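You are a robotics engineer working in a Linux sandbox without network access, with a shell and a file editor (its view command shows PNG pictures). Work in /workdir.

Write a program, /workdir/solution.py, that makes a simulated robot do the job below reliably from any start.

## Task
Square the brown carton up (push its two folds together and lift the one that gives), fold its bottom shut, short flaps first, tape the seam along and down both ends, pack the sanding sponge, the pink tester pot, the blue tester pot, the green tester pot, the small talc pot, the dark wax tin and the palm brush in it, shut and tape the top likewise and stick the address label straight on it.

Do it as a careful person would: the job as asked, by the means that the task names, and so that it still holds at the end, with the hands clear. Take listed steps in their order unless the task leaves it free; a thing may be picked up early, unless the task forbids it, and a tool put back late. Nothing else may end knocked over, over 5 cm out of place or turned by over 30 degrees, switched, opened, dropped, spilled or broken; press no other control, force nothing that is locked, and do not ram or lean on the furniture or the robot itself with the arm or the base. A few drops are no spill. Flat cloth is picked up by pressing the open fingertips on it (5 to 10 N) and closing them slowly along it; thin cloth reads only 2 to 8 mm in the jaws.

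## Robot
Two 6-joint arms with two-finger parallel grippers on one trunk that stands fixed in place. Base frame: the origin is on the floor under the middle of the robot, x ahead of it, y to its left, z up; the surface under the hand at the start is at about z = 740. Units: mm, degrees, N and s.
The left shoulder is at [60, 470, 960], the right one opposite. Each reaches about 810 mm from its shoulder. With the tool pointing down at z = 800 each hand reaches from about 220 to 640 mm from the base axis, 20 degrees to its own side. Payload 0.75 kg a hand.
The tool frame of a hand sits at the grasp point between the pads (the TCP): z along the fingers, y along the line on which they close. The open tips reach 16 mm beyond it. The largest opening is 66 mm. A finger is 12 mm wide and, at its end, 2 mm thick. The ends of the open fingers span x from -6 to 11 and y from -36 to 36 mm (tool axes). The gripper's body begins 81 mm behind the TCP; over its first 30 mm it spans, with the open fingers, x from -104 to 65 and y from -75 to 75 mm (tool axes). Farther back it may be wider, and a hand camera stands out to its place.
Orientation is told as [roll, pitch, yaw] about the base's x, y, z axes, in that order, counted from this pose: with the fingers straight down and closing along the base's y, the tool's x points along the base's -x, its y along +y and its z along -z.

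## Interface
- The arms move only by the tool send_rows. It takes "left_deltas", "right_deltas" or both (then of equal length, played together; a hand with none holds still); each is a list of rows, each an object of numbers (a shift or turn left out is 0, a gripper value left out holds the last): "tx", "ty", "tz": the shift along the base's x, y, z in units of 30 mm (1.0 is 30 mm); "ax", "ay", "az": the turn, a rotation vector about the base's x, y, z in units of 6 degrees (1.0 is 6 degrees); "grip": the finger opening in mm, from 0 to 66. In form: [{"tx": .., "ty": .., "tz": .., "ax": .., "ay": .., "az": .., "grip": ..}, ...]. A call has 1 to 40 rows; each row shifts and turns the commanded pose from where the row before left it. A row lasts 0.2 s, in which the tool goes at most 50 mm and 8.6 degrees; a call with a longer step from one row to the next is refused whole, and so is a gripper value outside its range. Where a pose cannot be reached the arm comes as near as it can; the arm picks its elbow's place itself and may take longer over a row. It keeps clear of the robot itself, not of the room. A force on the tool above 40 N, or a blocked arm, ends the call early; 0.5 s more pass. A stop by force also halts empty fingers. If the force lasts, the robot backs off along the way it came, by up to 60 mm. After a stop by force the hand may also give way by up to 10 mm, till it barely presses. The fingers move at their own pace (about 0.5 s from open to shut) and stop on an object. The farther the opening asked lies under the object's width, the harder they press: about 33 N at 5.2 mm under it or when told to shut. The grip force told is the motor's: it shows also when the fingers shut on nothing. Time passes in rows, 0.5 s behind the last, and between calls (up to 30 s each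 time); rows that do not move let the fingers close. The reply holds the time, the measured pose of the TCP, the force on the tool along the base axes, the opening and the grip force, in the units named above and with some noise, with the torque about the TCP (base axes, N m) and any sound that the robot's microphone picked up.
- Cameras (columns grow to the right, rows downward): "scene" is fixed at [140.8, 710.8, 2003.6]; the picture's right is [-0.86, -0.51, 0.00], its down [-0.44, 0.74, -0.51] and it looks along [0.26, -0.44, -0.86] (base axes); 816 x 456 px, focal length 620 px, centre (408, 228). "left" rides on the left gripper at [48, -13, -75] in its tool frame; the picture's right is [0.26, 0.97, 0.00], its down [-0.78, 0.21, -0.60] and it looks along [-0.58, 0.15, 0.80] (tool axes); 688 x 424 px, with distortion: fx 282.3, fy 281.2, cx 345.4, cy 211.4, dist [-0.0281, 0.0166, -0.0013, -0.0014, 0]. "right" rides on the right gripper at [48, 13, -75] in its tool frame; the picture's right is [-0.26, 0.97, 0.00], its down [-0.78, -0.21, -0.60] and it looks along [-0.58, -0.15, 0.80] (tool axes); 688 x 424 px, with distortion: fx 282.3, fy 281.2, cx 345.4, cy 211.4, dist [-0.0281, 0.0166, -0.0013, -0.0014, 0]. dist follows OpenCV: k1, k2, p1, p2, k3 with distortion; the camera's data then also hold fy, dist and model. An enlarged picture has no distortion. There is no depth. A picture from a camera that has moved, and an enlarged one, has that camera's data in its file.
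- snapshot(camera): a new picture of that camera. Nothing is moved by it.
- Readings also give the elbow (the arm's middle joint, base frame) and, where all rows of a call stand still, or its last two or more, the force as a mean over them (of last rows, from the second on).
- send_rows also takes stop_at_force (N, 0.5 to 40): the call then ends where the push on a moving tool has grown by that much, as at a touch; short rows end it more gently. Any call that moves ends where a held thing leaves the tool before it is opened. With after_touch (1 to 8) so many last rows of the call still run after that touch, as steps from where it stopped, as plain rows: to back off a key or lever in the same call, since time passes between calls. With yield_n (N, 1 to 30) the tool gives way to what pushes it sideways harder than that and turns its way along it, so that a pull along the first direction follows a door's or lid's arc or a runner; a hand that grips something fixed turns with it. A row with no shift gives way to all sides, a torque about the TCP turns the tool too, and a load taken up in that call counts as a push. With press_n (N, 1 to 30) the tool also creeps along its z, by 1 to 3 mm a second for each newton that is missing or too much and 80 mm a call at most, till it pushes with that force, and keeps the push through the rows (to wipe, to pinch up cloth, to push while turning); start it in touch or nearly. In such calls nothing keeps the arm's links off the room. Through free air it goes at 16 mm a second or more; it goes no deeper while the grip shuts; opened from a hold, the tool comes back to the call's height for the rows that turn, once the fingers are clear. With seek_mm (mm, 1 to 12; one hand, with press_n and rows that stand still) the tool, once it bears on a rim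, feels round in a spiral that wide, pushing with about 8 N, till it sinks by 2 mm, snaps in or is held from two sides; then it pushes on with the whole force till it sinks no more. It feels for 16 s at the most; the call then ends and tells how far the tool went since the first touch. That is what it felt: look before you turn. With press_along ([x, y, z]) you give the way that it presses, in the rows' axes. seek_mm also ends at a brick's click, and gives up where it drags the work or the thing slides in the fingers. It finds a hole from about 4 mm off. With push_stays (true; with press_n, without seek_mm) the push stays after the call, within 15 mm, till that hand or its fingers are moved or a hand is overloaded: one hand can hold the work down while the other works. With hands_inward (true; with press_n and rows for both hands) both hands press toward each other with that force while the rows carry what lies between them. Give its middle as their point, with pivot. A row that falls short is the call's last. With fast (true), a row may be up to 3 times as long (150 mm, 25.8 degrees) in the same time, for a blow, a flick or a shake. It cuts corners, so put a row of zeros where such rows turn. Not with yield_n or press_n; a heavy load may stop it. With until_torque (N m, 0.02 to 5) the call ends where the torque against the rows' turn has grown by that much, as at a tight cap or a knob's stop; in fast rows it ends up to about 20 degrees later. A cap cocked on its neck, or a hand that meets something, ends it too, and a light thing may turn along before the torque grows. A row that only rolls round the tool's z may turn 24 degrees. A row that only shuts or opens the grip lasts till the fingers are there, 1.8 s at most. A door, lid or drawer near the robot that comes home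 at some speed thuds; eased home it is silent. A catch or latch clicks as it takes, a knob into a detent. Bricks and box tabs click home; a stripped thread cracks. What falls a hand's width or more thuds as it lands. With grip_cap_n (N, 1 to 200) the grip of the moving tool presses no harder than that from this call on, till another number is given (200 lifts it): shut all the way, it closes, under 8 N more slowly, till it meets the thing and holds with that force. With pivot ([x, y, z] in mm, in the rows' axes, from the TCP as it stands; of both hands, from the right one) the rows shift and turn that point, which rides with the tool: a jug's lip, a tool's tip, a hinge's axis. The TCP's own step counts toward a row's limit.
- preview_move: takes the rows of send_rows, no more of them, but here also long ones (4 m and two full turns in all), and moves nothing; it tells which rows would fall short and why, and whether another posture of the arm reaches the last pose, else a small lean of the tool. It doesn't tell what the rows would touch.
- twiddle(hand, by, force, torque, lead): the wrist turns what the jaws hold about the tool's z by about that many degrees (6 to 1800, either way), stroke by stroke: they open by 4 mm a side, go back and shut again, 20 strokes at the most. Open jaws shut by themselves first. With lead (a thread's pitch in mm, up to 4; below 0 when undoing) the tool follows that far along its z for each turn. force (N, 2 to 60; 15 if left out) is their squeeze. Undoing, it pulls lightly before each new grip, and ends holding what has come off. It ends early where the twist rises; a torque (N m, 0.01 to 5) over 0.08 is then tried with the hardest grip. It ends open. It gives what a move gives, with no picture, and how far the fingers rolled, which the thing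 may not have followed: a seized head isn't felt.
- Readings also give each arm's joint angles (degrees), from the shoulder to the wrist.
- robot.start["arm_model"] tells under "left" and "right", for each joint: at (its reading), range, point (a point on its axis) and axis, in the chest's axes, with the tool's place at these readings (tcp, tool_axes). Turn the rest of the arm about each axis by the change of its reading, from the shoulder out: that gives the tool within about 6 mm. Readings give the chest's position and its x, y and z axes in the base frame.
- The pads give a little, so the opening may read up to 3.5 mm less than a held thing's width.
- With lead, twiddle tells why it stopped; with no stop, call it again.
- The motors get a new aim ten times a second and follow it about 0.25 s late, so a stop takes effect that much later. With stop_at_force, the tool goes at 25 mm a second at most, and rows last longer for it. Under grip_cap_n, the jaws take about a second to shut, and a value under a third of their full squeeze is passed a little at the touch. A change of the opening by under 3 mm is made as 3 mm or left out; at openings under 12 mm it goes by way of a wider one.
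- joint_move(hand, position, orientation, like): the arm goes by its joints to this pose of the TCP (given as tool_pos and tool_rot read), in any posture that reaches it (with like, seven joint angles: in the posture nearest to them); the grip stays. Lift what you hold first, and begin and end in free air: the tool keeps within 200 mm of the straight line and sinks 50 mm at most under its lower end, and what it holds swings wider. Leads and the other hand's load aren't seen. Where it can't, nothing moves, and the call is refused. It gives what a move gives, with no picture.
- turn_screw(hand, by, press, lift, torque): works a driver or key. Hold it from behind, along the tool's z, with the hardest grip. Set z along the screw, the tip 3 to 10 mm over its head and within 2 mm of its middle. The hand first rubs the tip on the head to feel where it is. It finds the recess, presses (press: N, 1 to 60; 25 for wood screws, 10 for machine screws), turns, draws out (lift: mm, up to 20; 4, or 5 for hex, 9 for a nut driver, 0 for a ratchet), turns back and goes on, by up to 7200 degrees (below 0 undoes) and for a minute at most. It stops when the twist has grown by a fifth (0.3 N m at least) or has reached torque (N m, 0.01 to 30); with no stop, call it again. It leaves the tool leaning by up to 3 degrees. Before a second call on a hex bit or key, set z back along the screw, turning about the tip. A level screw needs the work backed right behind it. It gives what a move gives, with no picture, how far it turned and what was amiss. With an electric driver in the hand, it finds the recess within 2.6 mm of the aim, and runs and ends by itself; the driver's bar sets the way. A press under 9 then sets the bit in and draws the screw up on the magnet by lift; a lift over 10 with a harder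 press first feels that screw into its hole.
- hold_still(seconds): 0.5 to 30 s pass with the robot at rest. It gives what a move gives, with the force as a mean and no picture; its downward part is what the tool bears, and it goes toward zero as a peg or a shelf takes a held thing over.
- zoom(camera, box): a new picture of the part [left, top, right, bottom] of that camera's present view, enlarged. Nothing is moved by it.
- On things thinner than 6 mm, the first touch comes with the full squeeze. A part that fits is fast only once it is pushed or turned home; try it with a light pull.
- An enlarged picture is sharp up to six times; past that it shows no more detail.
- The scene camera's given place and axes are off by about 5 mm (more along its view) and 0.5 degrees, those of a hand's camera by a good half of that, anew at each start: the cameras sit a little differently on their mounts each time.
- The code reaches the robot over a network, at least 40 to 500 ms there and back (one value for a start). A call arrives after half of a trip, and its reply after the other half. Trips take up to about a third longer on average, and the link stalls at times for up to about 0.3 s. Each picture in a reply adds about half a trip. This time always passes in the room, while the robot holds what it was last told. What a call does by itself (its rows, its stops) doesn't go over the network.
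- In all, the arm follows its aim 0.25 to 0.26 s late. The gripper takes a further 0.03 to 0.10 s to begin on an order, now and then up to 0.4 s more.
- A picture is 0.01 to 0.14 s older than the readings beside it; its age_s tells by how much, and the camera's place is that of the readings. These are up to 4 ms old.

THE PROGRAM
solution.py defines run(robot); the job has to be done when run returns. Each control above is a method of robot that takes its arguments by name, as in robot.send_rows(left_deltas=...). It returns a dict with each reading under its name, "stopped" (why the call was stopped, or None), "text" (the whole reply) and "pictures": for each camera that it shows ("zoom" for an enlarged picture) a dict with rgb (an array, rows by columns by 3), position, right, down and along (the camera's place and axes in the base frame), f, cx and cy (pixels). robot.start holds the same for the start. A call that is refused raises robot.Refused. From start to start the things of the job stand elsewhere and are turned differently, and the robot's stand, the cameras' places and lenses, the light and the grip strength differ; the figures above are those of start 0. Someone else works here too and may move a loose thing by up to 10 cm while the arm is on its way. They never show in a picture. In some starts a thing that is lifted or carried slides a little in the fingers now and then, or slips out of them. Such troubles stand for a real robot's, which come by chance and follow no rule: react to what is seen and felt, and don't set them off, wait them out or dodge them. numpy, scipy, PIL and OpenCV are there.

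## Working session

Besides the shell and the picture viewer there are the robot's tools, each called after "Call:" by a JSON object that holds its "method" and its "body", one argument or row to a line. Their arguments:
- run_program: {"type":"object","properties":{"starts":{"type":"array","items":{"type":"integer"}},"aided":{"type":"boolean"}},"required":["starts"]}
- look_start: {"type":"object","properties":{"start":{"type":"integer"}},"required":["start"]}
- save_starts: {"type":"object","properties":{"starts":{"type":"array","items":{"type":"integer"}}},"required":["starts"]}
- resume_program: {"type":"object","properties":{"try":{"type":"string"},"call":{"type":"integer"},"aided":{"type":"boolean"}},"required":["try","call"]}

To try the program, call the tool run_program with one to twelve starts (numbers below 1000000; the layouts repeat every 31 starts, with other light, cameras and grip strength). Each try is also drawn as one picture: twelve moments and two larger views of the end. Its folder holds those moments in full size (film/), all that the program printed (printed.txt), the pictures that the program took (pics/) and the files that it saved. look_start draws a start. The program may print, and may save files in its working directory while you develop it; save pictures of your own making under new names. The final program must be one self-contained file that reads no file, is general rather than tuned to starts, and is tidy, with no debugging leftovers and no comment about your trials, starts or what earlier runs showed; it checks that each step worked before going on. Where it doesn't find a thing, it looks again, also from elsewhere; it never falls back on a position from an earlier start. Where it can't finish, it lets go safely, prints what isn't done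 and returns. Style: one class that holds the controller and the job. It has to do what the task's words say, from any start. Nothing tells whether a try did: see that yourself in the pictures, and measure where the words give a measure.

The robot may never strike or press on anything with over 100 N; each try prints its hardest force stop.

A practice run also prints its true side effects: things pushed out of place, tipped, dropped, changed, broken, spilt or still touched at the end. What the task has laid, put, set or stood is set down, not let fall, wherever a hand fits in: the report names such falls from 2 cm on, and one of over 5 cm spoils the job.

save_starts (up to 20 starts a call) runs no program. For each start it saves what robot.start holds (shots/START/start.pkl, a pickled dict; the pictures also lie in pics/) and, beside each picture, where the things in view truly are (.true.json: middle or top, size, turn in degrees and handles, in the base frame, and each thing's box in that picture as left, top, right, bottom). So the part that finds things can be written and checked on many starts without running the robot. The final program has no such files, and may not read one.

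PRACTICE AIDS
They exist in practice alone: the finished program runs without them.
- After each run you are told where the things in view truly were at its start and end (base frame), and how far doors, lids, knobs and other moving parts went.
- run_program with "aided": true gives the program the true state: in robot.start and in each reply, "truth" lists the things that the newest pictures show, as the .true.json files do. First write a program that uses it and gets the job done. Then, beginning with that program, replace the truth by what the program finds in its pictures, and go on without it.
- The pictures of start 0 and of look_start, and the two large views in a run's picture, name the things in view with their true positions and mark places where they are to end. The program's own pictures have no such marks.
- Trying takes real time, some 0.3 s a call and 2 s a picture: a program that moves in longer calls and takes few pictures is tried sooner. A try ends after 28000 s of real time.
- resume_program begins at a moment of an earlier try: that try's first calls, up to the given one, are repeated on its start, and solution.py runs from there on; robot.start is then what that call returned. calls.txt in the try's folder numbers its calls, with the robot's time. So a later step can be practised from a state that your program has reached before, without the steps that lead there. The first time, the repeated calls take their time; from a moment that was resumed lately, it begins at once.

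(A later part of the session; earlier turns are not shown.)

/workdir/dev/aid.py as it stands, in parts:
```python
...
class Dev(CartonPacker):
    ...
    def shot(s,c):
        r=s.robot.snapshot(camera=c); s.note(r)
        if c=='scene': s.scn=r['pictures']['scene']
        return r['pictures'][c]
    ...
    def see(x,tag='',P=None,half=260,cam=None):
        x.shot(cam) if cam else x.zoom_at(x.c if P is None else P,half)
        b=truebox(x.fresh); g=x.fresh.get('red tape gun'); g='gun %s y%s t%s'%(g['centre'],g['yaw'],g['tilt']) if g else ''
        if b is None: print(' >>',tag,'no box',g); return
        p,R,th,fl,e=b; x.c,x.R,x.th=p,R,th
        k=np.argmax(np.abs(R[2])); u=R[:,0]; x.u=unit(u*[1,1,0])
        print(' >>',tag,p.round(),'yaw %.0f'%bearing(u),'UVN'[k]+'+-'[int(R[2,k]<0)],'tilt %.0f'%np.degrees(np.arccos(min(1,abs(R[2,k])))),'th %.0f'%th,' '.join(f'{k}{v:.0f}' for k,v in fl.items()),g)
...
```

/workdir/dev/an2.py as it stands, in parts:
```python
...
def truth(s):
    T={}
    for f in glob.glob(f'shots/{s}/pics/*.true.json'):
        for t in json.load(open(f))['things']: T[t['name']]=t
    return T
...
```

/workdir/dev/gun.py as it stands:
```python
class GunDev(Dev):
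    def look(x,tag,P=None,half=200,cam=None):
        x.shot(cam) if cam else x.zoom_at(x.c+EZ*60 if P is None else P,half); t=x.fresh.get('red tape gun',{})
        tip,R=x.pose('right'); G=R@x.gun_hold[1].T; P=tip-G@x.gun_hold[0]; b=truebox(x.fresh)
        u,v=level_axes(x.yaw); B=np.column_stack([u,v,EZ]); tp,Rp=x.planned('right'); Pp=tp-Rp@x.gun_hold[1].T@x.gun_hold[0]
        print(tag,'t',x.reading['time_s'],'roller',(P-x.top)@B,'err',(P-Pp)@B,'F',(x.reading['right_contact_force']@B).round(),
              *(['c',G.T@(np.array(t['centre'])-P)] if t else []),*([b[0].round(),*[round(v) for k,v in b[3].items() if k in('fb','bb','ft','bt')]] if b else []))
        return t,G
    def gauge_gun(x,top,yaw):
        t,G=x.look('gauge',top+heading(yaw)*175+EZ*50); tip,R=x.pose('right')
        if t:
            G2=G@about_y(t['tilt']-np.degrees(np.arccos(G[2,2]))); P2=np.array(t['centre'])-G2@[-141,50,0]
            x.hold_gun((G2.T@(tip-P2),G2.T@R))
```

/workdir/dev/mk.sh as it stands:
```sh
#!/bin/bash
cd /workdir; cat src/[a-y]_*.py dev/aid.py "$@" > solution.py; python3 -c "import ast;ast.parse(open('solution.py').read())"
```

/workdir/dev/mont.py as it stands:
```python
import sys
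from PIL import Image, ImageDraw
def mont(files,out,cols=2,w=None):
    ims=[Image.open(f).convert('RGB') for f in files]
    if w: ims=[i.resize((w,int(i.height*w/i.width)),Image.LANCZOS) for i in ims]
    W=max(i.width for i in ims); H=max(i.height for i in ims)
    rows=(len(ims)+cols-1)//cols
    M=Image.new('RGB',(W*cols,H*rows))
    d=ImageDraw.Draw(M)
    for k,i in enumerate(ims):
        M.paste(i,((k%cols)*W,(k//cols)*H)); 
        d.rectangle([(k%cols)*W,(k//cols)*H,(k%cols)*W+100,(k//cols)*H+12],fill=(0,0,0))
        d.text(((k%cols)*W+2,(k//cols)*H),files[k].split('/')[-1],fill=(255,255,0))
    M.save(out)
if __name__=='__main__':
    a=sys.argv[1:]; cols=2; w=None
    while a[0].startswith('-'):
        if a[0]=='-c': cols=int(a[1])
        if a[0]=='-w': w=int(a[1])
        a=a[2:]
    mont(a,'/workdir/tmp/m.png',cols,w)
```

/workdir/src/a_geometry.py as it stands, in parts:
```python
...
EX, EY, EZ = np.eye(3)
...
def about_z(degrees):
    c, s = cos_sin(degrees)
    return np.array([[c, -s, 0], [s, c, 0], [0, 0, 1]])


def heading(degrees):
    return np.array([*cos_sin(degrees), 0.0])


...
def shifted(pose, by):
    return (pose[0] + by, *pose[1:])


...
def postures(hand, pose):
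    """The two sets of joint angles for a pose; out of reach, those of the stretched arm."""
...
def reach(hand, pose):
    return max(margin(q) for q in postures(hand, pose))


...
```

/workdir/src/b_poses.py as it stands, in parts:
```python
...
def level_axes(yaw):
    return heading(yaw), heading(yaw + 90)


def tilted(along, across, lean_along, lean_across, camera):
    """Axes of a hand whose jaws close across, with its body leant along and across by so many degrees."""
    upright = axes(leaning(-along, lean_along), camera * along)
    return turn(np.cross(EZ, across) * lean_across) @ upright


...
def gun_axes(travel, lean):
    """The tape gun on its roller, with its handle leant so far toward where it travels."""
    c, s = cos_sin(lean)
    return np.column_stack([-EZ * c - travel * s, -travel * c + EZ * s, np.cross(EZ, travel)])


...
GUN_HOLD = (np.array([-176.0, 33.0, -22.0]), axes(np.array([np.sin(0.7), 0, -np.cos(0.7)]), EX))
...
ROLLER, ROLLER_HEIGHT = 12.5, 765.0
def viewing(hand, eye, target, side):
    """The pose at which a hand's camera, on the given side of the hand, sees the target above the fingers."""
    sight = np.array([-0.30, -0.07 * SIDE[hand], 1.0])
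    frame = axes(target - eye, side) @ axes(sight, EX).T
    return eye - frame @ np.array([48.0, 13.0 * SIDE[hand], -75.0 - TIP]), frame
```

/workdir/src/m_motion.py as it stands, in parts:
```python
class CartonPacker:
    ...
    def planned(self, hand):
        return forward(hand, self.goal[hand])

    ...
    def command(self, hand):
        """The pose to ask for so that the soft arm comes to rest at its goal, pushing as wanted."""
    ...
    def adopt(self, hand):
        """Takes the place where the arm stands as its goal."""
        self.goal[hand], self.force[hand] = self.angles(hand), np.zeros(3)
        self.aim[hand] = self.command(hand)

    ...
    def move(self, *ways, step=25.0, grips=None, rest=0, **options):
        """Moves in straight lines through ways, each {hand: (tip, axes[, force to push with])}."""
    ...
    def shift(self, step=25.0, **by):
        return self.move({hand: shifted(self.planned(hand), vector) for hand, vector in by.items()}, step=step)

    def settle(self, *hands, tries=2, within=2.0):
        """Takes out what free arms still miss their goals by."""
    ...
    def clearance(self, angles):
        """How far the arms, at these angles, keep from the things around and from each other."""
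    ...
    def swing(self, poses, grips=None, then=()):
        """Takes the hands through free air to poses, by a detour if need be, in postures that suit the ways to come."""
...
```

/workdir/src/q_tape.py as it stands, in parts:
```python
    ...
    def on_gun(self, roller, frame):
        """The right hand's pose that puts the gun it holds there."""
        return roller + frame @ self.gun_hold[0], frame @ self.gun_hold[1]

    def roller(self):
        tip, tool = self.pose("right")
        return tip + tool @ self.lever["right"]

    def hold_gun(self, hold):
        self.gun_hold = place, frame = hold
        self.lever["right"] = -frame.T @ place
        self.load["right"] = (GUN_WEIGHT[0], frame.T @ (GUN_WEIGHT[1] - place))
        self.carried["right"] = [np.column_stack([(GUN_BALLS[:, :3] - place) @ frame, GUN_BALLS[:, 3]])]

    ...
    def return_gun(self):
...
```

```bash
cd /workdir; cat > dev/e.py <<'EOF'
def run(robot):
    x=GunDev(robot,900); x.see('start'); x.top,x.yaw=np.array([426,-35,940.]),-33; u,v=level_axes(x.yaw); top=x.top
    x.blocks['carton']=(np.array([428,-34,840.]),about_z(x.yaw),np.array([125,90,100.]))
    x.hold_gun(GUN_HOLD); x.adopt('right'); x.gauge_gun(top,x.yaw); x.adopt('right')
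    x.force['left']=-24*EZ; x.aim['left']=x.command('left')
    def at(along, up, lean, inward=0.0, down=0.0, aside=0.0):
        return {"right": (*x.on_gun(top + along * u + aside * v + up * EZ, gun_axes(-u, lean)), inward * u - down * EZ)}
    def say(tag): print(tag,'t',x.reading['time_s'],((x.roller()-top)@np.column_stack([u,v,EZ])).round())
    wall=135.5; L1=4; F=8
    x.move(at(wall + 20, -66, L1)); x.settle('right')
    x.move(at(wall, -66, L1), at(wall, -66, L1, -F), step=6, rest=3); x.look('press',top+u*130,120)
    for z in (-56,-46,-36,-26,-16,-6): x.move(at(wall,z,L1,-F),step=6); say(z)
    x.move(at(wall, 0, 8, -4), step=6); say(0)
    x.move(at(wall - 3, 14, 10, -3), at(wall - 10, 21, 10, -2, 1), step=4); say('edge')
    x.move(at(wall - 18, 18, 10, -1, 5), step=4); say('on')
    x.move(at(wall - 24, 13, 10, -1, 10), step=4); say('on')
    x.move(at(50, ROLLER, 10, -1, 10), step=8, rest=2); x.look('50')
    steady = (top + 60 * v + 10 * u, tilted(-u, v, 20, 35, 1))
    x.move({"left": x.planned("left")}); x.shift(left=25 * EZ)
    x.move({"left": shifted(steady, 20 * EZ - 30 * u)}, grips={"left": 0})
    x.move({"left": shifted(steady, 20 * EZ)}, {"left": steady}, {"left": (*steady, -22 * EZ)}, step=6, rest=2)
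    L=58; P=top - u * 130 - EZ * 30
    x.move(at(0, ROLLER, 20, -1, 9), at(-95, ROLLER, 50, -1, 8), step=8, rest=2); say(-95)
    last = x.roller()
    for along in range(-99, -160, -4):
        x.move(at(along, ROLLER, 50, -1, 6), step=8)
        if x.roller()[2] < last[2] - 4: break
        last = x.roller()
    end, level = (last - top) @ u - 8, last[2] - top[2] - ROLLER; print(end,level)
    x.move(at(end, level - 5, 54), at(end, level - 14, L, 4), at(end, level - 25, L, F), step=4, rest=2); x.look('below',P,120)
    for d in (35,45,55,65,75): x.move(at(end, level - d, L, F), step=5); say(d)
    x.look(d,P,120)
    for out, lean in ((0, 54),(0, 50),(0,46),(0, 42), (-3, 38), (-7, 34)):
        x.move(at(end + out, level - 75, lean, 5), step=5, rest=2); say(lean)
    x.move(at(end - 40, level - 70, 30), at(end - 50, 50, 10)); x.look('off',P,120)
    x.move({"left": x.planned("left")}); x.shift(left=100 * EZ + 120 * v)
    x.move(at(-60, 60, 10, aside=-160))
    T=top+u*120-EZ*40
    best=max(((reach('left',p),p) for a in range(0,360,30) for e in ([90,120,120],[110,100,60],[70,60,160],[40,130,60]) for p in [viewing('left',T+u*e[0]+v*e[1]+EZ*e[2],T,heading(a))] if x.clearance({'left':postures('left',p)[0]})>15),key=lambda e:e[0])
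    print(best[0]); x.swing({'left':best[1]},{'left':66}); x.shot('left')
EOF
dev/mk.sh dev/gun.py dev/e.py
```

```text
(no output)
```

Call:
{"method": "resume_program", "body": {
  "try": "052_start9",
  "call": 118,
  "aided": true
}}

```text
start 9: the program crashed; ended at 300 s after 60 calls; force stops 1, the hardest at 40 N; side effects: kit gun is still touched; picture: runs/055_start9/film.png
truly, at the start (base frame, mm): brown carton middle [427.0, 141.0, 742.0], turned -87.0 degrees; sanding sponge middle [427.0, 377.0, 752.0], turned 69.0 degrees; brown carton inside top [377.0, 139.0, 828.0], turned -87.0 degrees; pink tester pot middle [332.0, 340.0, 762.0], turned -96.0 degrees; blue tester pot middle [435.0, 478.0, 762.0], turned 137.0 degrees; green tester pot middle [331.0, 558.0, 762.0], turned 155.0 degrees; small talc pot middle [517.0, 519.0, 762.0], turned -69.0 degrees; dark wax tin middle [302.0, 414.0, 753.0], turned -56.0 degrees; palm brush middle [270.0, 278.0, 761.0], turned 70.0 degrees; address label middle [518.0, -369.0, 815.0], turned -87.0 degrees; brown carton back bottom flap middle [337.0, -34.0, 752.0], turned to 0.0 degrees (shut 90.0, open 0.0); brown carton front bottom flap middle [328.0, 136.0, 742.0], turned to 0.0 degrees (shut 90.0, open 0.0); brown carton left bottom flap middle [330.0, 171.0, 749.0], turned to 0.0 degrees (shut 90.0, open 0.0); brown carton back wall middle [436.0, -28.0, 752.0], turned to 178.0 degrees (shut 90.0, open 0.0); brown carton left wall middle [425.0, 176.0, 749.0], turned to 2.0 degrees (shut 90.0, open 0.0); brown carton back top flap middle [534.0, -23.0, 752.0], turned to 0.0 degrees (shut 90.0, open 0.0)
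truly, at the end (base frame, mm): brown carton middle [424.0, -191.0, 881.0], turned 5.0 degrees; sanding sponge middle [429.0, 385.0, 752.0], turned 67.0 degrees; pink tester pot middle [332.0, 340.0, 762.0], turned -96.0 degrees; blue tester pot middle [435.0, 478.0, 762.0], turned 137.0 degrees; green tester pot middle [331.0, 558.0, 762.0], turned 155.0 degrees; small talc pot middle [517.0, 519.0, 762.0], turned -69.0 degrees; dark wax tin middle [302.0, 414.0, 753.0], turned -56.0 degrees; palm brush middle [270.0, 278.0, 761.0], turned 70.0 degrees; address label middle [518.0, -369.0, 815.0], turned -87.0 degrees; red tape gun middle [308.0, -159.0, 1144.0], turned -17.0 degrees; brown carton back bottom flap middle [419.0, -51.0, 964.0], turned to 51.4 degrees (shut 90.0, open 0.0); brown carton right bottom flap middle [498.0, -96.0, 933.0], turned to 90.7 degrees (shut 90.0, open 0.0); brown carton front bottom flap middle [421.0, -160.0, 967.0], turned to 46.0 degrees (shut 90.0, open 0.0); brown carton left bottom flap middle [341.0, -113.0, 931.0], turned to 92.6 degrees (shut 90.0, open 0.0); brown carton back wall middle [416.0, -18.0, 881.0], turned to 92.3 degrees (shut 90.0, open 0.0); brown carton right wall middle [541.0, -94.0, 881.0], turned to 87.7 degrees (shut 90.0, open 0.0)
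truly, parts that move: brown carton back bottom flap turns from 90 (shut) to 0 (open) degrees: 0 at the start, 0 to 90.3 on the way, 51.4 at the end; brown carton front bottom flap turns from 90 (shut) to 0 (open) degrees: 0 at the start, -1.4 to 90.4 on the way, 46 at the end; brown carton left bottom flap turns from 90 (shut) to 0 (open) degrees: 0 at the start, 0 to 92.7 on the way, 92.6 at the end; brown carton back wall turns from 90 (shut) to 0 (open) degrees: 178 at the start, 89.2 to 178 on the way, 92.3 at the end; brown carton left wall turns from 90 (shut) to 0 (open) degrees: 2 at the start, 2 to 90.8 on the way, 88.9 at the end; brown carton back top flap turns from 90 (shut) to 0 (open) degrees: 0 at the start, 0 to 0 on the way, 0 at the end; brown carton right bottom flap turns from 90 (shut) to 0 (open) degrees: 90.2 at the start, 89.7 to 91 on the way, 90.7 at the end; brown carton right wall turns from 90 (shut) to 0 (open) degrees: 88.3 at the start, 87.7 to 88.3 on the way, 87.7 at the end
 >> start [427. -36. 880.] yaw -34 V- tilt 0 th 88 fb88 bb86 lb92 rb90 gun [591.0, -144.0, 1032.0] y-17.0 t92
gauge t 217.2 roller [169.5  -4.1 -50.6] err [0. 0. 0.] F [ -7. -12.  -7.] c [-135.9   51.9   -1.7] [427. -36. 880.] 88 86
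press t 223.2 roller [130.9  -1.  -69.9] err [-4.6 -1.  -3.9] F [13. 16. -1.] c [-141.    51.7    0.5] [426. -35. 881.] 88 85
-56 t 224.5 [129.  -1. -61.]
  ~ 225.7 heard: rip
-46 t 225.7 [127.  -0. -51.]
-36 t 226.7 [126.   1. -41.]
  ~ 227.8 heard: rip
-26 t 227.8 [124.   1. -23.]
  ~ 228.8 heard: rip
-16 t 228.8 [124.   3. -13.]
-6 t 229.9 [123.   4.  -3.]
0 t 231.1 [124.   1.  -4.]
edge t 233.4 [120.  -1.  16.]
on t 234.6 [125.  -7.   6.]
on t 235.7 [130. -13.  -5.]
50 t 238.3 roller [ 92.5 -17.9 -10.2] err [ 42.5 -17.9 -22.7] F [12. 17.  1.] c [-139.    55.9   -0.4] [406. -23. 880.] 87 85
  ~ 255.8 heard: snap
-95 t 255.8 [-105.   -6.   -0.]
-171.71051451829672 -4.010712535195012
below t 274.3 roller [-130.2    4.8    4.9] err [41.5  4.8 33.9] F [-4.  3.  8.] c [-131.    55.4   -1.3] [352.  23. 881.] 43 90
35 t 275.8 [-129.    5.   -0.]
45 t 277.0 [-127.    7.   -6.]
55 t 278.2 [-124.    8.  -10.]
65 t 279.5 [-122.    8.  -16.]
75 t 280.8 [-123.    8.  -29.]
75 t 280.8 roller [-123.1    7.7  -29.1] err [48.6  7.7 49.9] F [-2.  2. 10.] c [-136.2   65.     0.5] [352.  23. 881.] 90
54 t 282.6 [-125.    8.  -29.]
50 t 284.3 [-127.    9.  -28.]
46 t 285.9 [-129.    9.  -27.]
42 t 287.6 [-131.   10.  -26.]
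38 t 289.2 [-133.   11.  -25.]
34 t 290.6 [-135.   13.  -24.]
off t 293.1 roller [-219.8   -0.3   51.9] err [ 1.9 -0.3  1.9] F [  6. -12. -13.] c [-133.1   56.5    3.3] [351.  22. 881.] 41 90
Traceback (most recent call last):
  File "solution.py", line 794, in run
    best=max(((reach('left',p),p) for a in range(0,360,30) for e in ([90,120,120],[110,100,60],[70,60,160],[40,130,60]) for p in [viewing('left',T+u*e[0]+v*e[1]+EZ*e[2],T,heading(a))] if x.clearance({'left':postures('left',p)[0]})>15),key=lambda e:e[0])
ValueError: max() iterable argument is empty
```

```bash
cd /workdir; cat > dev/e.py <<'EOF'
def run(robot):
    x=GunDev(robot,900); x.shot('scene'); L=np.array(x.truth['address label']['centre']); G=L+[-55,143,0]; G[2]=765
    roller=G-about_z(2)@[-141,50,0]; T=roller+[-25,20,0]; out=[]
    for e in ([-10,0,130],[-20,80,90],[30,-60,100]):
        c=[(reach('right',p),p) for a in range(0,360,30) for p in [viewing('right',T+e,T,heading(a))] if p[0][2]>800]
        if not c: continue
        best=max(c,key=lambda e:e[0]); print(best[0]); x.swing({'right':shifted(best[1],EZ*60)},{'right':66}); x.move({'right':best[1]})
        x.robot.zoom(camera='right',box=[200,20,490,200])
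EOF
dev/mk.sh dev/gun.py dev/e.py
```

```text
(no output)
```

Call:
{"method": "run_program", "body": {
  "starts": [9],
  "aided": true
}}

```text
start 9: the program ran to its end; ended at 0 s after 1 calls; force stops 0; side effects: none; picture: runs/056_start9/film.png
truly, at the start (base frame, mm): brown carton middle [427.0, 141.0, 742.0], turned -87.0 degrees; sanding sponge middle [427.0, 377.0, 752.0], turned 69.0 degrees; brown carton inside top [377.0, 139.0, 828.0], turned -87.0 degrees; pink tester pot middle [332.0, 340.0, 762.0], turned -96.0 degrees; blue tester pot middle [435.0, 478.0, 762.0], turned 137.0 degrees; green tester pot middle [331.0, 558.0, 762.0], turned 155.0 degrees; small talc pot middle [517.0, 519.0, 762.0], turned -69.0 degrees; dark wax tin middle [302.0, 414.0, 753.0], turned -56.0 degrees; palm brush middle [270.0, 278.0, 761.0], turned 70.0 degrees; address label middle [518.0, -369.0, 815.0], turned -87.0 degrees; brown carton back bottom flap middle [337.0, -34.0, 752.0], turned to 0.0 degrees (shut 90.0, open 0.0); brown carton front bottom flap middle [328.0, 136.0, 742.0], turned to 0.0 degrees (shut 90.0, open 0.0); brown carton left bottom flap middle [330.0, 171.0, 749.0], turned to 0.0 degrees (shut 90.0, open 0.0); brown carton back wall middle [436.0, -28.0, 752.0], turned to 178.0 degrees (shut 90.0, open 0.0); brown carton left wall middle [425.0, 176.0, 749.0], turned to 2.0 degrees (shut 90.0, open 0.0); brown carton back top flap middle [534.0, -23.0, 752.0], turned to 0.0 degrees (shut 90.0, open 0.0)
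truly, at the end (base frame, mm): brown carton middle [427.0, 141.0, 742.0], turned -87.0 degrees; sanding sponge middle [427.0, 377.0, 752.0], turned 69.0 degrees; brown carton inside top [377.0, 139.0, 828.0], turned -87.0 degrees; pink tester pot middle [332.0, 340.0, 762.0], turned -96.0 degrees; blue tester pot middle [435.0, 478.0, 762.0], turned 137.0 degrees; green tester pot middle [331.0, 558.0, 762.0], turned 155.0 degrees; small talc pot middle [517.0, 519.0, 762.0], turned -69.0 degrees; dark wax tin middle [302.0, 414.0, 753.0], turned -56.0 degrees; palm brush middle [270.0, 278.0, 761.0], turned 70.0 degrees; address label middle [518.0, -369.0, 815.0], turned -87.0 degrees; brown carton back bottom flap middle [337.0, -34.0, 752.0], turned to 0.0 degrees (shut 90.0, open 0.0); brown carton front bottom flap middle [328.0, 136.0, 742.0], turned to 0.0 degrees (shut 90.0, open 0.0); brown carton left bottom flap middle [330.0, 171.0, 749.0], turned to 0.0 degrees (shut 90.0, open 0.0); brown carton back wall middle [436.0, -28.0, 752.0], turned to 178.0 degrees (shut 90.0, open 0.0); brown carton left wall middle [425.0, 176.0, 749.0], turned to 2.0 degrees (shut 90.0, open 0.0); brown carton back top flap middle [534.0, -23.0, 752.0], turned to 0.0 degrees (shut 90.0, open 0.0)
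truly, parts that move: brown carton back bottom flap turns from 90 (shut) to 0 (open) degrees: 0 at the start, 0 to 0 on the way, 0 at the end; brown carton front bottom flap turns from 90 (shut) to 0 (open) degrees: 0 at the start, 0 to 0 on the way, 0 at the end; brown carton left bottom flap turns from 90 (shut) to 0 (open) degrees: 0 at the start, 0 to 0 on the way, 0 at the end; brown carton back wall turns from 90 (shut) to 0 (open) degrees: 178 at the start, 178 to 178 on the way, 178 at the end; brown carton left wall turns from 90 (shut) to 0 (open) degrees: 2 at the start, 2 to 2 on the way, 2 at the end; brown carton back top flap turns from 90 (shut) to 0 (open) degrees: 0 at the start, 0 to 0 on the way, 0 at the end
```

```bash
cd /workdir; sed -i 's/(\[-10,0,130\],\[-20,80,90\],\[30,-60,100\])/([-10,0,190],[-40,130,150],[40,-80,170])/; s/box=\[200,20,490,200\]/box=[230,40,460,182]/; s/p\[0\]\[2\]>800/p[0][2]>815/' dev/e.py; dev/mk.sh dev/gun.py dev/e.py
```

```text
(no output)
```

Call:
{"method": "run_program", "body": {
  "starts": [9],
  "aided": true
}}

```text
start 9: the program ran to its end; ended at 19 s after 14 calls; force stops 0; side effects: none; picture: runs/057_start9/film.png
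truly, at the start (base frame, mm): brown carton middle [427.0, 141.0, 742.0], turned -87.0 degrees; sanding sponge middle [427.0, 377.0, 752.0], turned 69.0 degrees; brown carton inside top [377.0, 139.0, 828.0], turned -87.0 degrees; pink tester pot middle [332.0, 340.0, 762.0], turned -96.0 degrees; blue tester pot middle [435.0, 478.0, 762.0], turned 137.0 degrees; green tester pot middle [331.0, 558.0, 762.0], turned 155.0 degrees; small talc pot middle [517.0, 519.0, 762.0], turned -69.0 degrees; dark wax tin middle [302.0, 414.0, 753.0], turned -56.0 degrees; palm brush middle [270.0, 278.0, 761.0], turned 70.0 degrees; address label middle [518.0, -369.0, 815.0], turned -87.0 degrees; brown carton back bottom flap middle [337.0, -34.0, 752.0], turned to 0.0 degrees (shut 90.0, open 0.0); brown carton front bottom flap middle [328.0, 136.0, 742.0], turned to 0.0 degrees (shut 90.0, open 0.0); brown carton left bottom flap middle [330.0, 171.0, 749.0], turned to 0.0 degrees (shut 90.0, open 0.0); brown carton back wall middle [436.0, -28.0, 752.0], turned to 178.0 degrees (shut 90.0, open 0.0); brown carton left wall middle [425.0, 176.0, 749.0], turned to 2.0 degrees (shut 90.0, open 0.0); brown carton back top flap middle [534.0, -23.0, 752.0], turned to 0.0 degrees (shut 90.0, open 0.0)
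truly, at the end (base frame, mm): brown carton middle [427.0, 141.0, 742.0], turned -87.0 degrees; sanding sponge middle [427.0, 377.0, 752.0], turned 69.0 degrees; brown carton inside top [377.0, 139.0, 828.0], turned -87.0 degrees; pink tester pot middle [332.0, 340.0, 762.0], turned -96.0 degrees; blue tester pot middle [435.0, 478.0, 762.0], turned 137.0 degrees; green tester pot middle [331.0, 558.0, 762.0], turned 155.0 degrees; small talc pot middle [517.0, 519.0, 762.0], turned -69.0 degrees; dark wax tin middle [302.0, 414.0, 753.0], turned -56.0 degrees; palm brush middle [270.0, 278.0, 761.0], turned 70.0 degrees; address label middle [518.0, -369.0, 815.0], turned -87.0 degrees; label feeder middle [544.0, -368.0, 777.0], turned -87.0 degrees; red tape gun middle [460.0, -226.0, 769.0], turned 2.0 degrees; brown carton right top flap middle [532.0, -59.0, 745.0], turned to -0.0 degrees (shut 90.0, open 0.0); brown carton back top flap middle [534.0, -23.0, 752.0], turned to 0.0 degrees (shut 90.0, open 0.0); brown carton back wall middle [436.0, -28.0, 752.0], turned to 178.0 degrees (shut 90.0, open 0.0); brown carton left bottom flap middle [330.0, 171.0, 749.0], turned to 0.0 degrees (shut 90.0, open 0.0)
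truly, parts that move: brown carton back bottom flap turns from 90 (shut) to 0 (open) degrees: 0 at the start, 0 to 0 on the way, 0 at the end; brown carton front bottom flap turns from 90 (shut) to 0 (open) degrees: 0 at the start, 0 to 0 on the way, 0 at the end; brown carton left bottom flap turns from 90 (shut) to 0 (open) degrees: 0 at the start, 0 to 0 on the way, 0 at the end; brown carton back wall turns from 90 (shut) to 0 (open) degrees: 178 at the start, 178 to 178 on the way, 178 at the end; brown carton left wall turns from 90 (shut) to 0 (open) degrees: 2 at the start, 2 to 2 on the way, 2 at the end; brown carton back top flap turns from 90 (shut) to 0 (open) degrees: 0 at the start, 0 to 0 on the way, 0 at the end; brown carton right top flap turns from 90 (shut) to 0 (open) degrees: -0 at the start, -0 to -0 on the way, -0 at the end
39.48947276252234
22.95677590513482
  !! limit right [ 43.7  47.   64.3 -40.8  73.9 180.2]
27.485130686100206
  !! limit right [ 40.7  46.   64.9 -34.9  73.4 177.9]
```

```bash
cd /workdir; python3 dev/mont.py -c 2 -w 800 runs/057_start9/pics/*zoom.png
```

```text
(no output)
```

View /workdir/tmp/m.png

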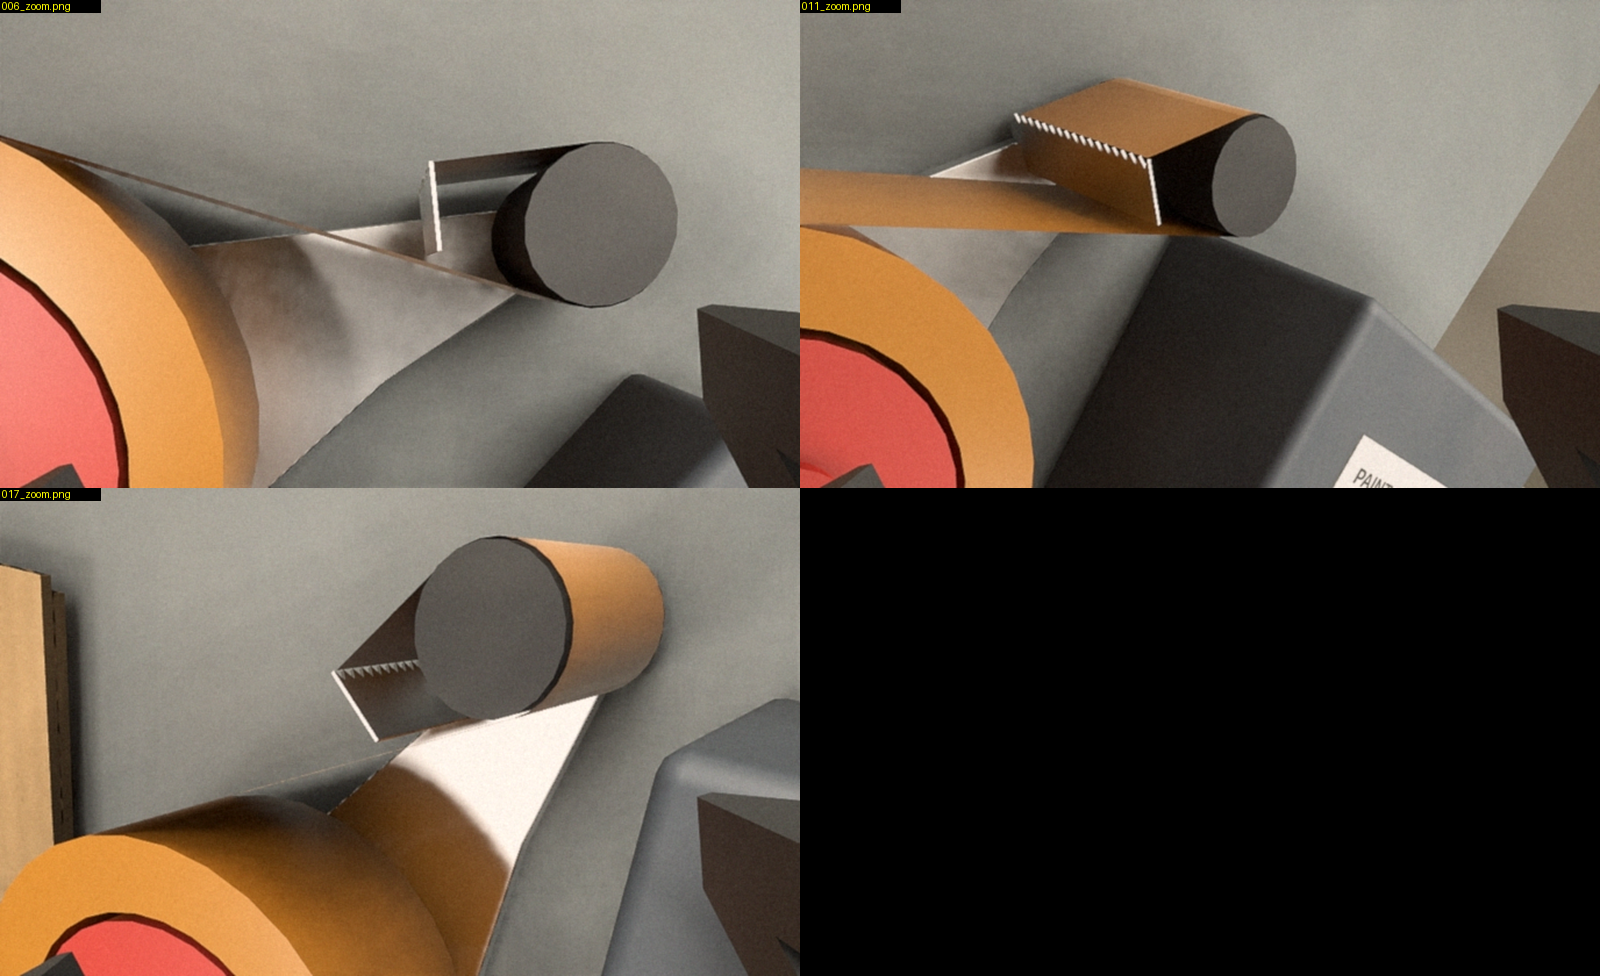

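```bash
cd /workdir; ls runs/051_start9/pics | grep png | tr '\n' ' '; grep -n "at(" runs/051_start9/solution.py | tail -14 | cut -c1-220; sed -n 24,50p runs/051_start9/printed.txt | cut -c1-150; python3 dev/mont.py -c 3 -w 640 $(ls runs/051_start9/pics/*.png | sed -n '7,15p')
```

```text
149_zoom.png 150_scene.png 151_zoom.png 166_right.png 170_right.png 174_zoom.png 179_zoom.png 181_left.png 184_left.png 186_left.png 193_zoom.png 204_zoom.png 206_zoom.png 209_zoom.png 211_zoom.png 213_zoom.png 215_zoom.png 217_zoom.png 219_zoom.png 222_zoom.png 224_zoom.png 227_zoom.png 627:    def zoom_at(s,P,half):
634:        x.shot(cam) if cam else x.zoom_at(x.c if P is None else P,half)
647:        x.shot(cam) if cam else x.zoom_at(x.c+EZ*60 if P is None else P,half); t=x.fresh.get('red tape gun',{})
670:    def at(a,dz,lam,F=(0,0)): return {'right':(*x.hp(x.top+u*a+EZ*dz,gun_axes(s,lam)),u*F[0]+EZ*F[1])}
673:    a=at(170,-55,10)['right']; b=shifted(a,-v*130+EZ*30); x.move({'right':b},{'right':a}); x.settle('right'); x.look('upright',x.top+u*175+EZ*50,fit=True)
675:    x.move(at(155,-66,10)); x.settle('right'); x.move(at(134,-66,10),at(134,-66,10,(-4,0)),step=6,rest=3); x.look('press')
676:    x.move(at(134,-30,10,(-4,0)),at(134,0,10,(-3,0)),at(131,14,10,(-1,0)),at(122,24,10),at(114,24,10),step=6); x.look('edge',cam='left')
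677:    x.move(at(112,14,10,(0,-10)),at(85,12,10,(-1,-10)),step=6,rest=2); x.look('top',cam='left')
678:    x.move(at(50,12,10,(-1,-10)),step=8,rest=2); x.look('50',cam='left')
682:    x.move(at(0,12,20,(-1,-9)),at(-90,12,50,(-1,-8)),step=8,rest=2); x.look(-90)
685:        x.move(at(a,12,50,(-1,-7)),step=8); print(a,np.round(roller(),1))
688:    x.move(at(w-2,-4,50),at(w,-14,50,(2,0)),at(w,-25,50,(4,0)),step=4,rest=2); x.look('below',x.top-u*130-EZ*30,120)
689:    x.move(at(w,-68,50,(4,0)),step=5,rest=2); x.look('down',x.top-u*130-EZ*30,120)
691:        x.move(at(w+a,dz,lam,F),step=5,rest=2); x.look((a,dz,lam),x.top-u*130-EZ*30,120)
-119 [-119.5    8.9]
-123 [-125.2    8.7]
-127 [-127.7    9.1]
-131 [-145.6   -3.9]
corner t 262.7 roller [-145.6   -5.5   -3.9] err [-10.1  -4.3 -12.4] F [ 7.3 -9.8 -6.7] c [-136.3   52.2   -0. ] [425.   4. 881.] 90 90
  !! limit right [ 93.2  54.4  18.6 -58.5  83.4   7.1]
  !! stopped 265.9 stopped in row 12 (right hand): the force on the tool passed its limit at 40 N (the readings are from after th
below t 265.9 roller [-142.5   -3.   -44.1] err [0. 0. 0.] F [-6.8  8.3 -0.7] c [-135.8   53.3   -0.1] [425.   3. 881.] 90 90
down t 268.2 roller [-132.7   -1.6  -82. ] err [ 13.    4.9 -17.9] F [-10.8  16.2  -5.7] c [-135.8   54.4   -0. ] [432.  -0. 881.] 90 90
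(0, -68, 40) t 270.9 roller [-128.1   -0.4  -78.4] err [ 15.9   5.7 -14.2] F [-12.1  19.8  -3.3] c [-136.8   54.9   -0.1] [439.  -5. 881.] 90 90
(-2, -68, 30) t 273.3 roller [-128.2   -1.9  -77.7] err [ 16.4   3.9 -12.9] F [-9.5 15.2 -3. ] c [-138.1   56.1   -0.2] [450. -13. 881.] 90 90
(-6, -68, 20) t 275.8 roller [-130.4   -0.2  -77.2] err [ 17.3   4.2 -11.3] F [-6.1 14.1 -3.1] c [-138.5   55.7   -0.6] [463. -21. 881.] 90 90
  ~ 278.3 heard: snap
(-10, -68, 10) t 278.3 roller [-137.9    0.6  -76.6] err [13.5  3.3 -9.2] F [-5.4 18.1 -0.1] c [-140.    55.5    0.1] [474. -28. 881.] 90 90
(-12, -80, 10) t 280.1 roller [-141.1    1.6  -83.8] err [13.7  2.9 -4.1] F [-2.6  9.2  0.2] c [-140.4   55.4    0.1] [477. -30. 881.] 90 90
(-50, -80, 10) t 283.0 roller [-199.1   -2.   -85.3] err [-2.4  0.  -5.6] F [  4.9 -13.3  -8.1] c [-140.5   55.5   -0.2] [477. -30. 881.] 90 90
(-70, -20, 10) t 286.9 roller [-219.6   -3.5  -25. ] err [-3.  -0.8 -5.3] F [  6.5 -16.4 -11.4] c [-140.1   55.9    0.5] [477. -30. 881.] 90 90
end t 290.7 roller [-220.7 -152.6   34.6] err [-3.7 -0.2 -5.7] F [-5.1 10.7 -1.1] c [-140.4   56.8    0.7] [477. -30. 881.] 90 90
```

View /workdir/tmp/m.png

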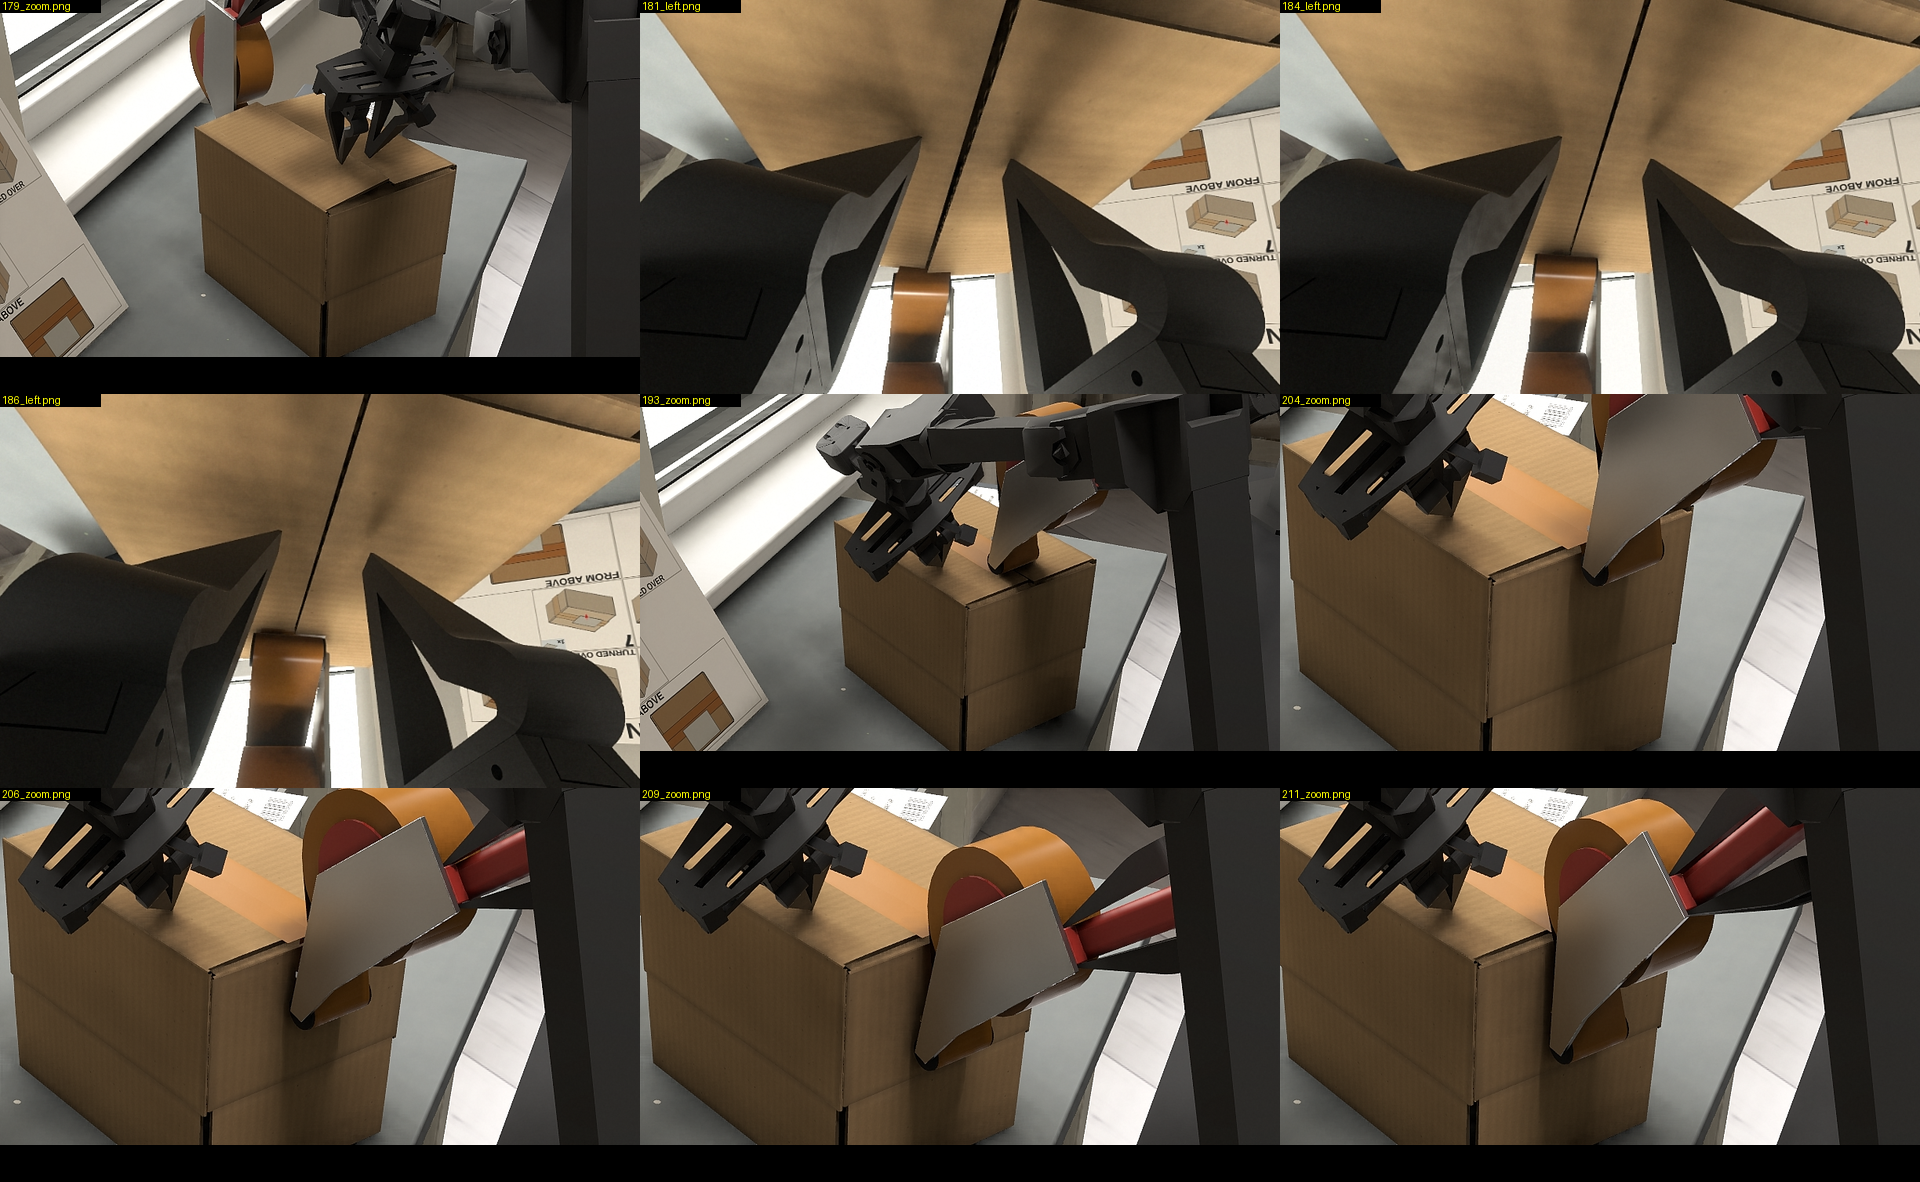

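```bash
cd /workdir; cat > dev/e.py <<'EOF'
def run(robot):
    x=GunDev(robot,900); x.see('start'); x.top,x.yaw=np.array([426,-35,940.]),-33; u,v=level_axes(x.yaw); top=x.top
    x.blocks['carton']=(np.array([428,-34,840.]),about_z(x.yaw),np.array([125,90,100.]))
    x.hold_gun(GUN_HOLD); x.adopt('right'); x.gauge_gun(top,x.yaw); x.adopt('right')
    x.force['left']=-24*EZ; x.aim['left']=x.command('left')
    def at(along, up, lean, inward=0.0, down=0.0, aside=0.0):
        return {"right": (*x.on_gun(top + along * u + aside * v + up * EZ, gun_axes(-u, lean)), inward * u - down * EZ)}
    here=lambda:(x.roller()-top)@np.column_stack([u,v,EZ])
    def say(tag): print(tag,'t',x.reading['time_s'],here().round())
    wall=135.5; L1=4; F=7
    x.move(at(wall + 20, -50, L1)); x.settle('right')
    x.move(at(wall, -50, L1), at(wall, -50, L1, -F), step=6, rest=3); say('press')
    x.move(at(wall,-10,L1,-F),step=6); say(-10); w=here()[0]
    for z in range(-6,40,3):
        x.move(at(wall,z,L1,-F),step=6); say(z)
        if here()[0]<w-8: break
    a=here()[0]
    x.move(at(a-6, z, L1, -3, 3), at(a-12, z-3, 6, -1, 8), step=4); say('on')
    x.move(at(50, ROLLER, 10, -1, 10), step=8, rest=2); x.look('50')
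    steady = (top + 60 * v + 10 * u, tilted(-u, v, 20, 35, 1))
    x.move({"left": x.planned("left")}); x.shift(left=25 * EZ)
    x.move({"left": shifted(steady, 20 * EZ - 30 * u)}, grips={"left": 0})
    x.move({"left": shifted(steady, 20 * EZ)}, {"left": steady}, {"left": (*steady, -22 * EZ)}, step=6, rest=2)
    L=56; P=top - u * 130 - EZ * 30
    x.move(at(0, ROLLER, 20, -1, 9), at(-95, ROLLER, 50, -1, 8), step=8, rest=2); say(-95)
    last = here()
    for along in range(-99, -160, -4):
        x.move(at(along, ROLLER, 50, -1, 6), step=8); say(along)
        if here()[2] < last[2] - 4: break
        last = here()
    end, level = last[0] - 6, last[2] - ROLLER; print(end,level)
    x.move(at(end, level - 3, 52, 3), at(end, level - 10, L, F), step=4, rest=2); x.look('below',P,120)
    for d in (20,30,40,50,60,70): x.move(at(end, level - d, L, F), step=5); say(d)
    x.look(d,P,120)
    for out, lean in ((0, 52),(0, 48),(0,44),(0, 40), (-3, 36)):
        x.move(at(end + out, level - d, lean, 5), step=5, rest=2); say(lean)
        if 'snap' in x.reading['text']: break
    x.move(at(end - 40, level - d, 35), at(end - 50, 50, 10)); x.look('off',P,120)
    x.move({"left": x.planned("left")}); x.shift(left=100 * EZ + 120 * v)
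    x.move(at(-60, 60, 10, aside=-100)); x.move(at(wall, 40, 10, aside=-130))
    x.gun_rest=x.on_gun(np.array([463,-226,765.])-about_z(2)@[-141,50,0],about_z(2)); x.return_gun()
    T=top+u*120-EZ*40
    best=max(((reach('right',p),p) for a in range(0,360,30) for e in ([90,-120,120],[110,-100,60],[70,-60,160]) for p in [viewing('right',T+u*e[0]+v*e[1]+EZ*e[2],T,heading(a))] if x.clearance({'right':postures('right',p)[0]})>15),key=lambda e:e[0])
    x.swing({'right':best[1]},{'right':66}); x.shot('right')
EOF
dev/mk.sh dev/gun.py dev/e.py
```

```text
(no output)
```

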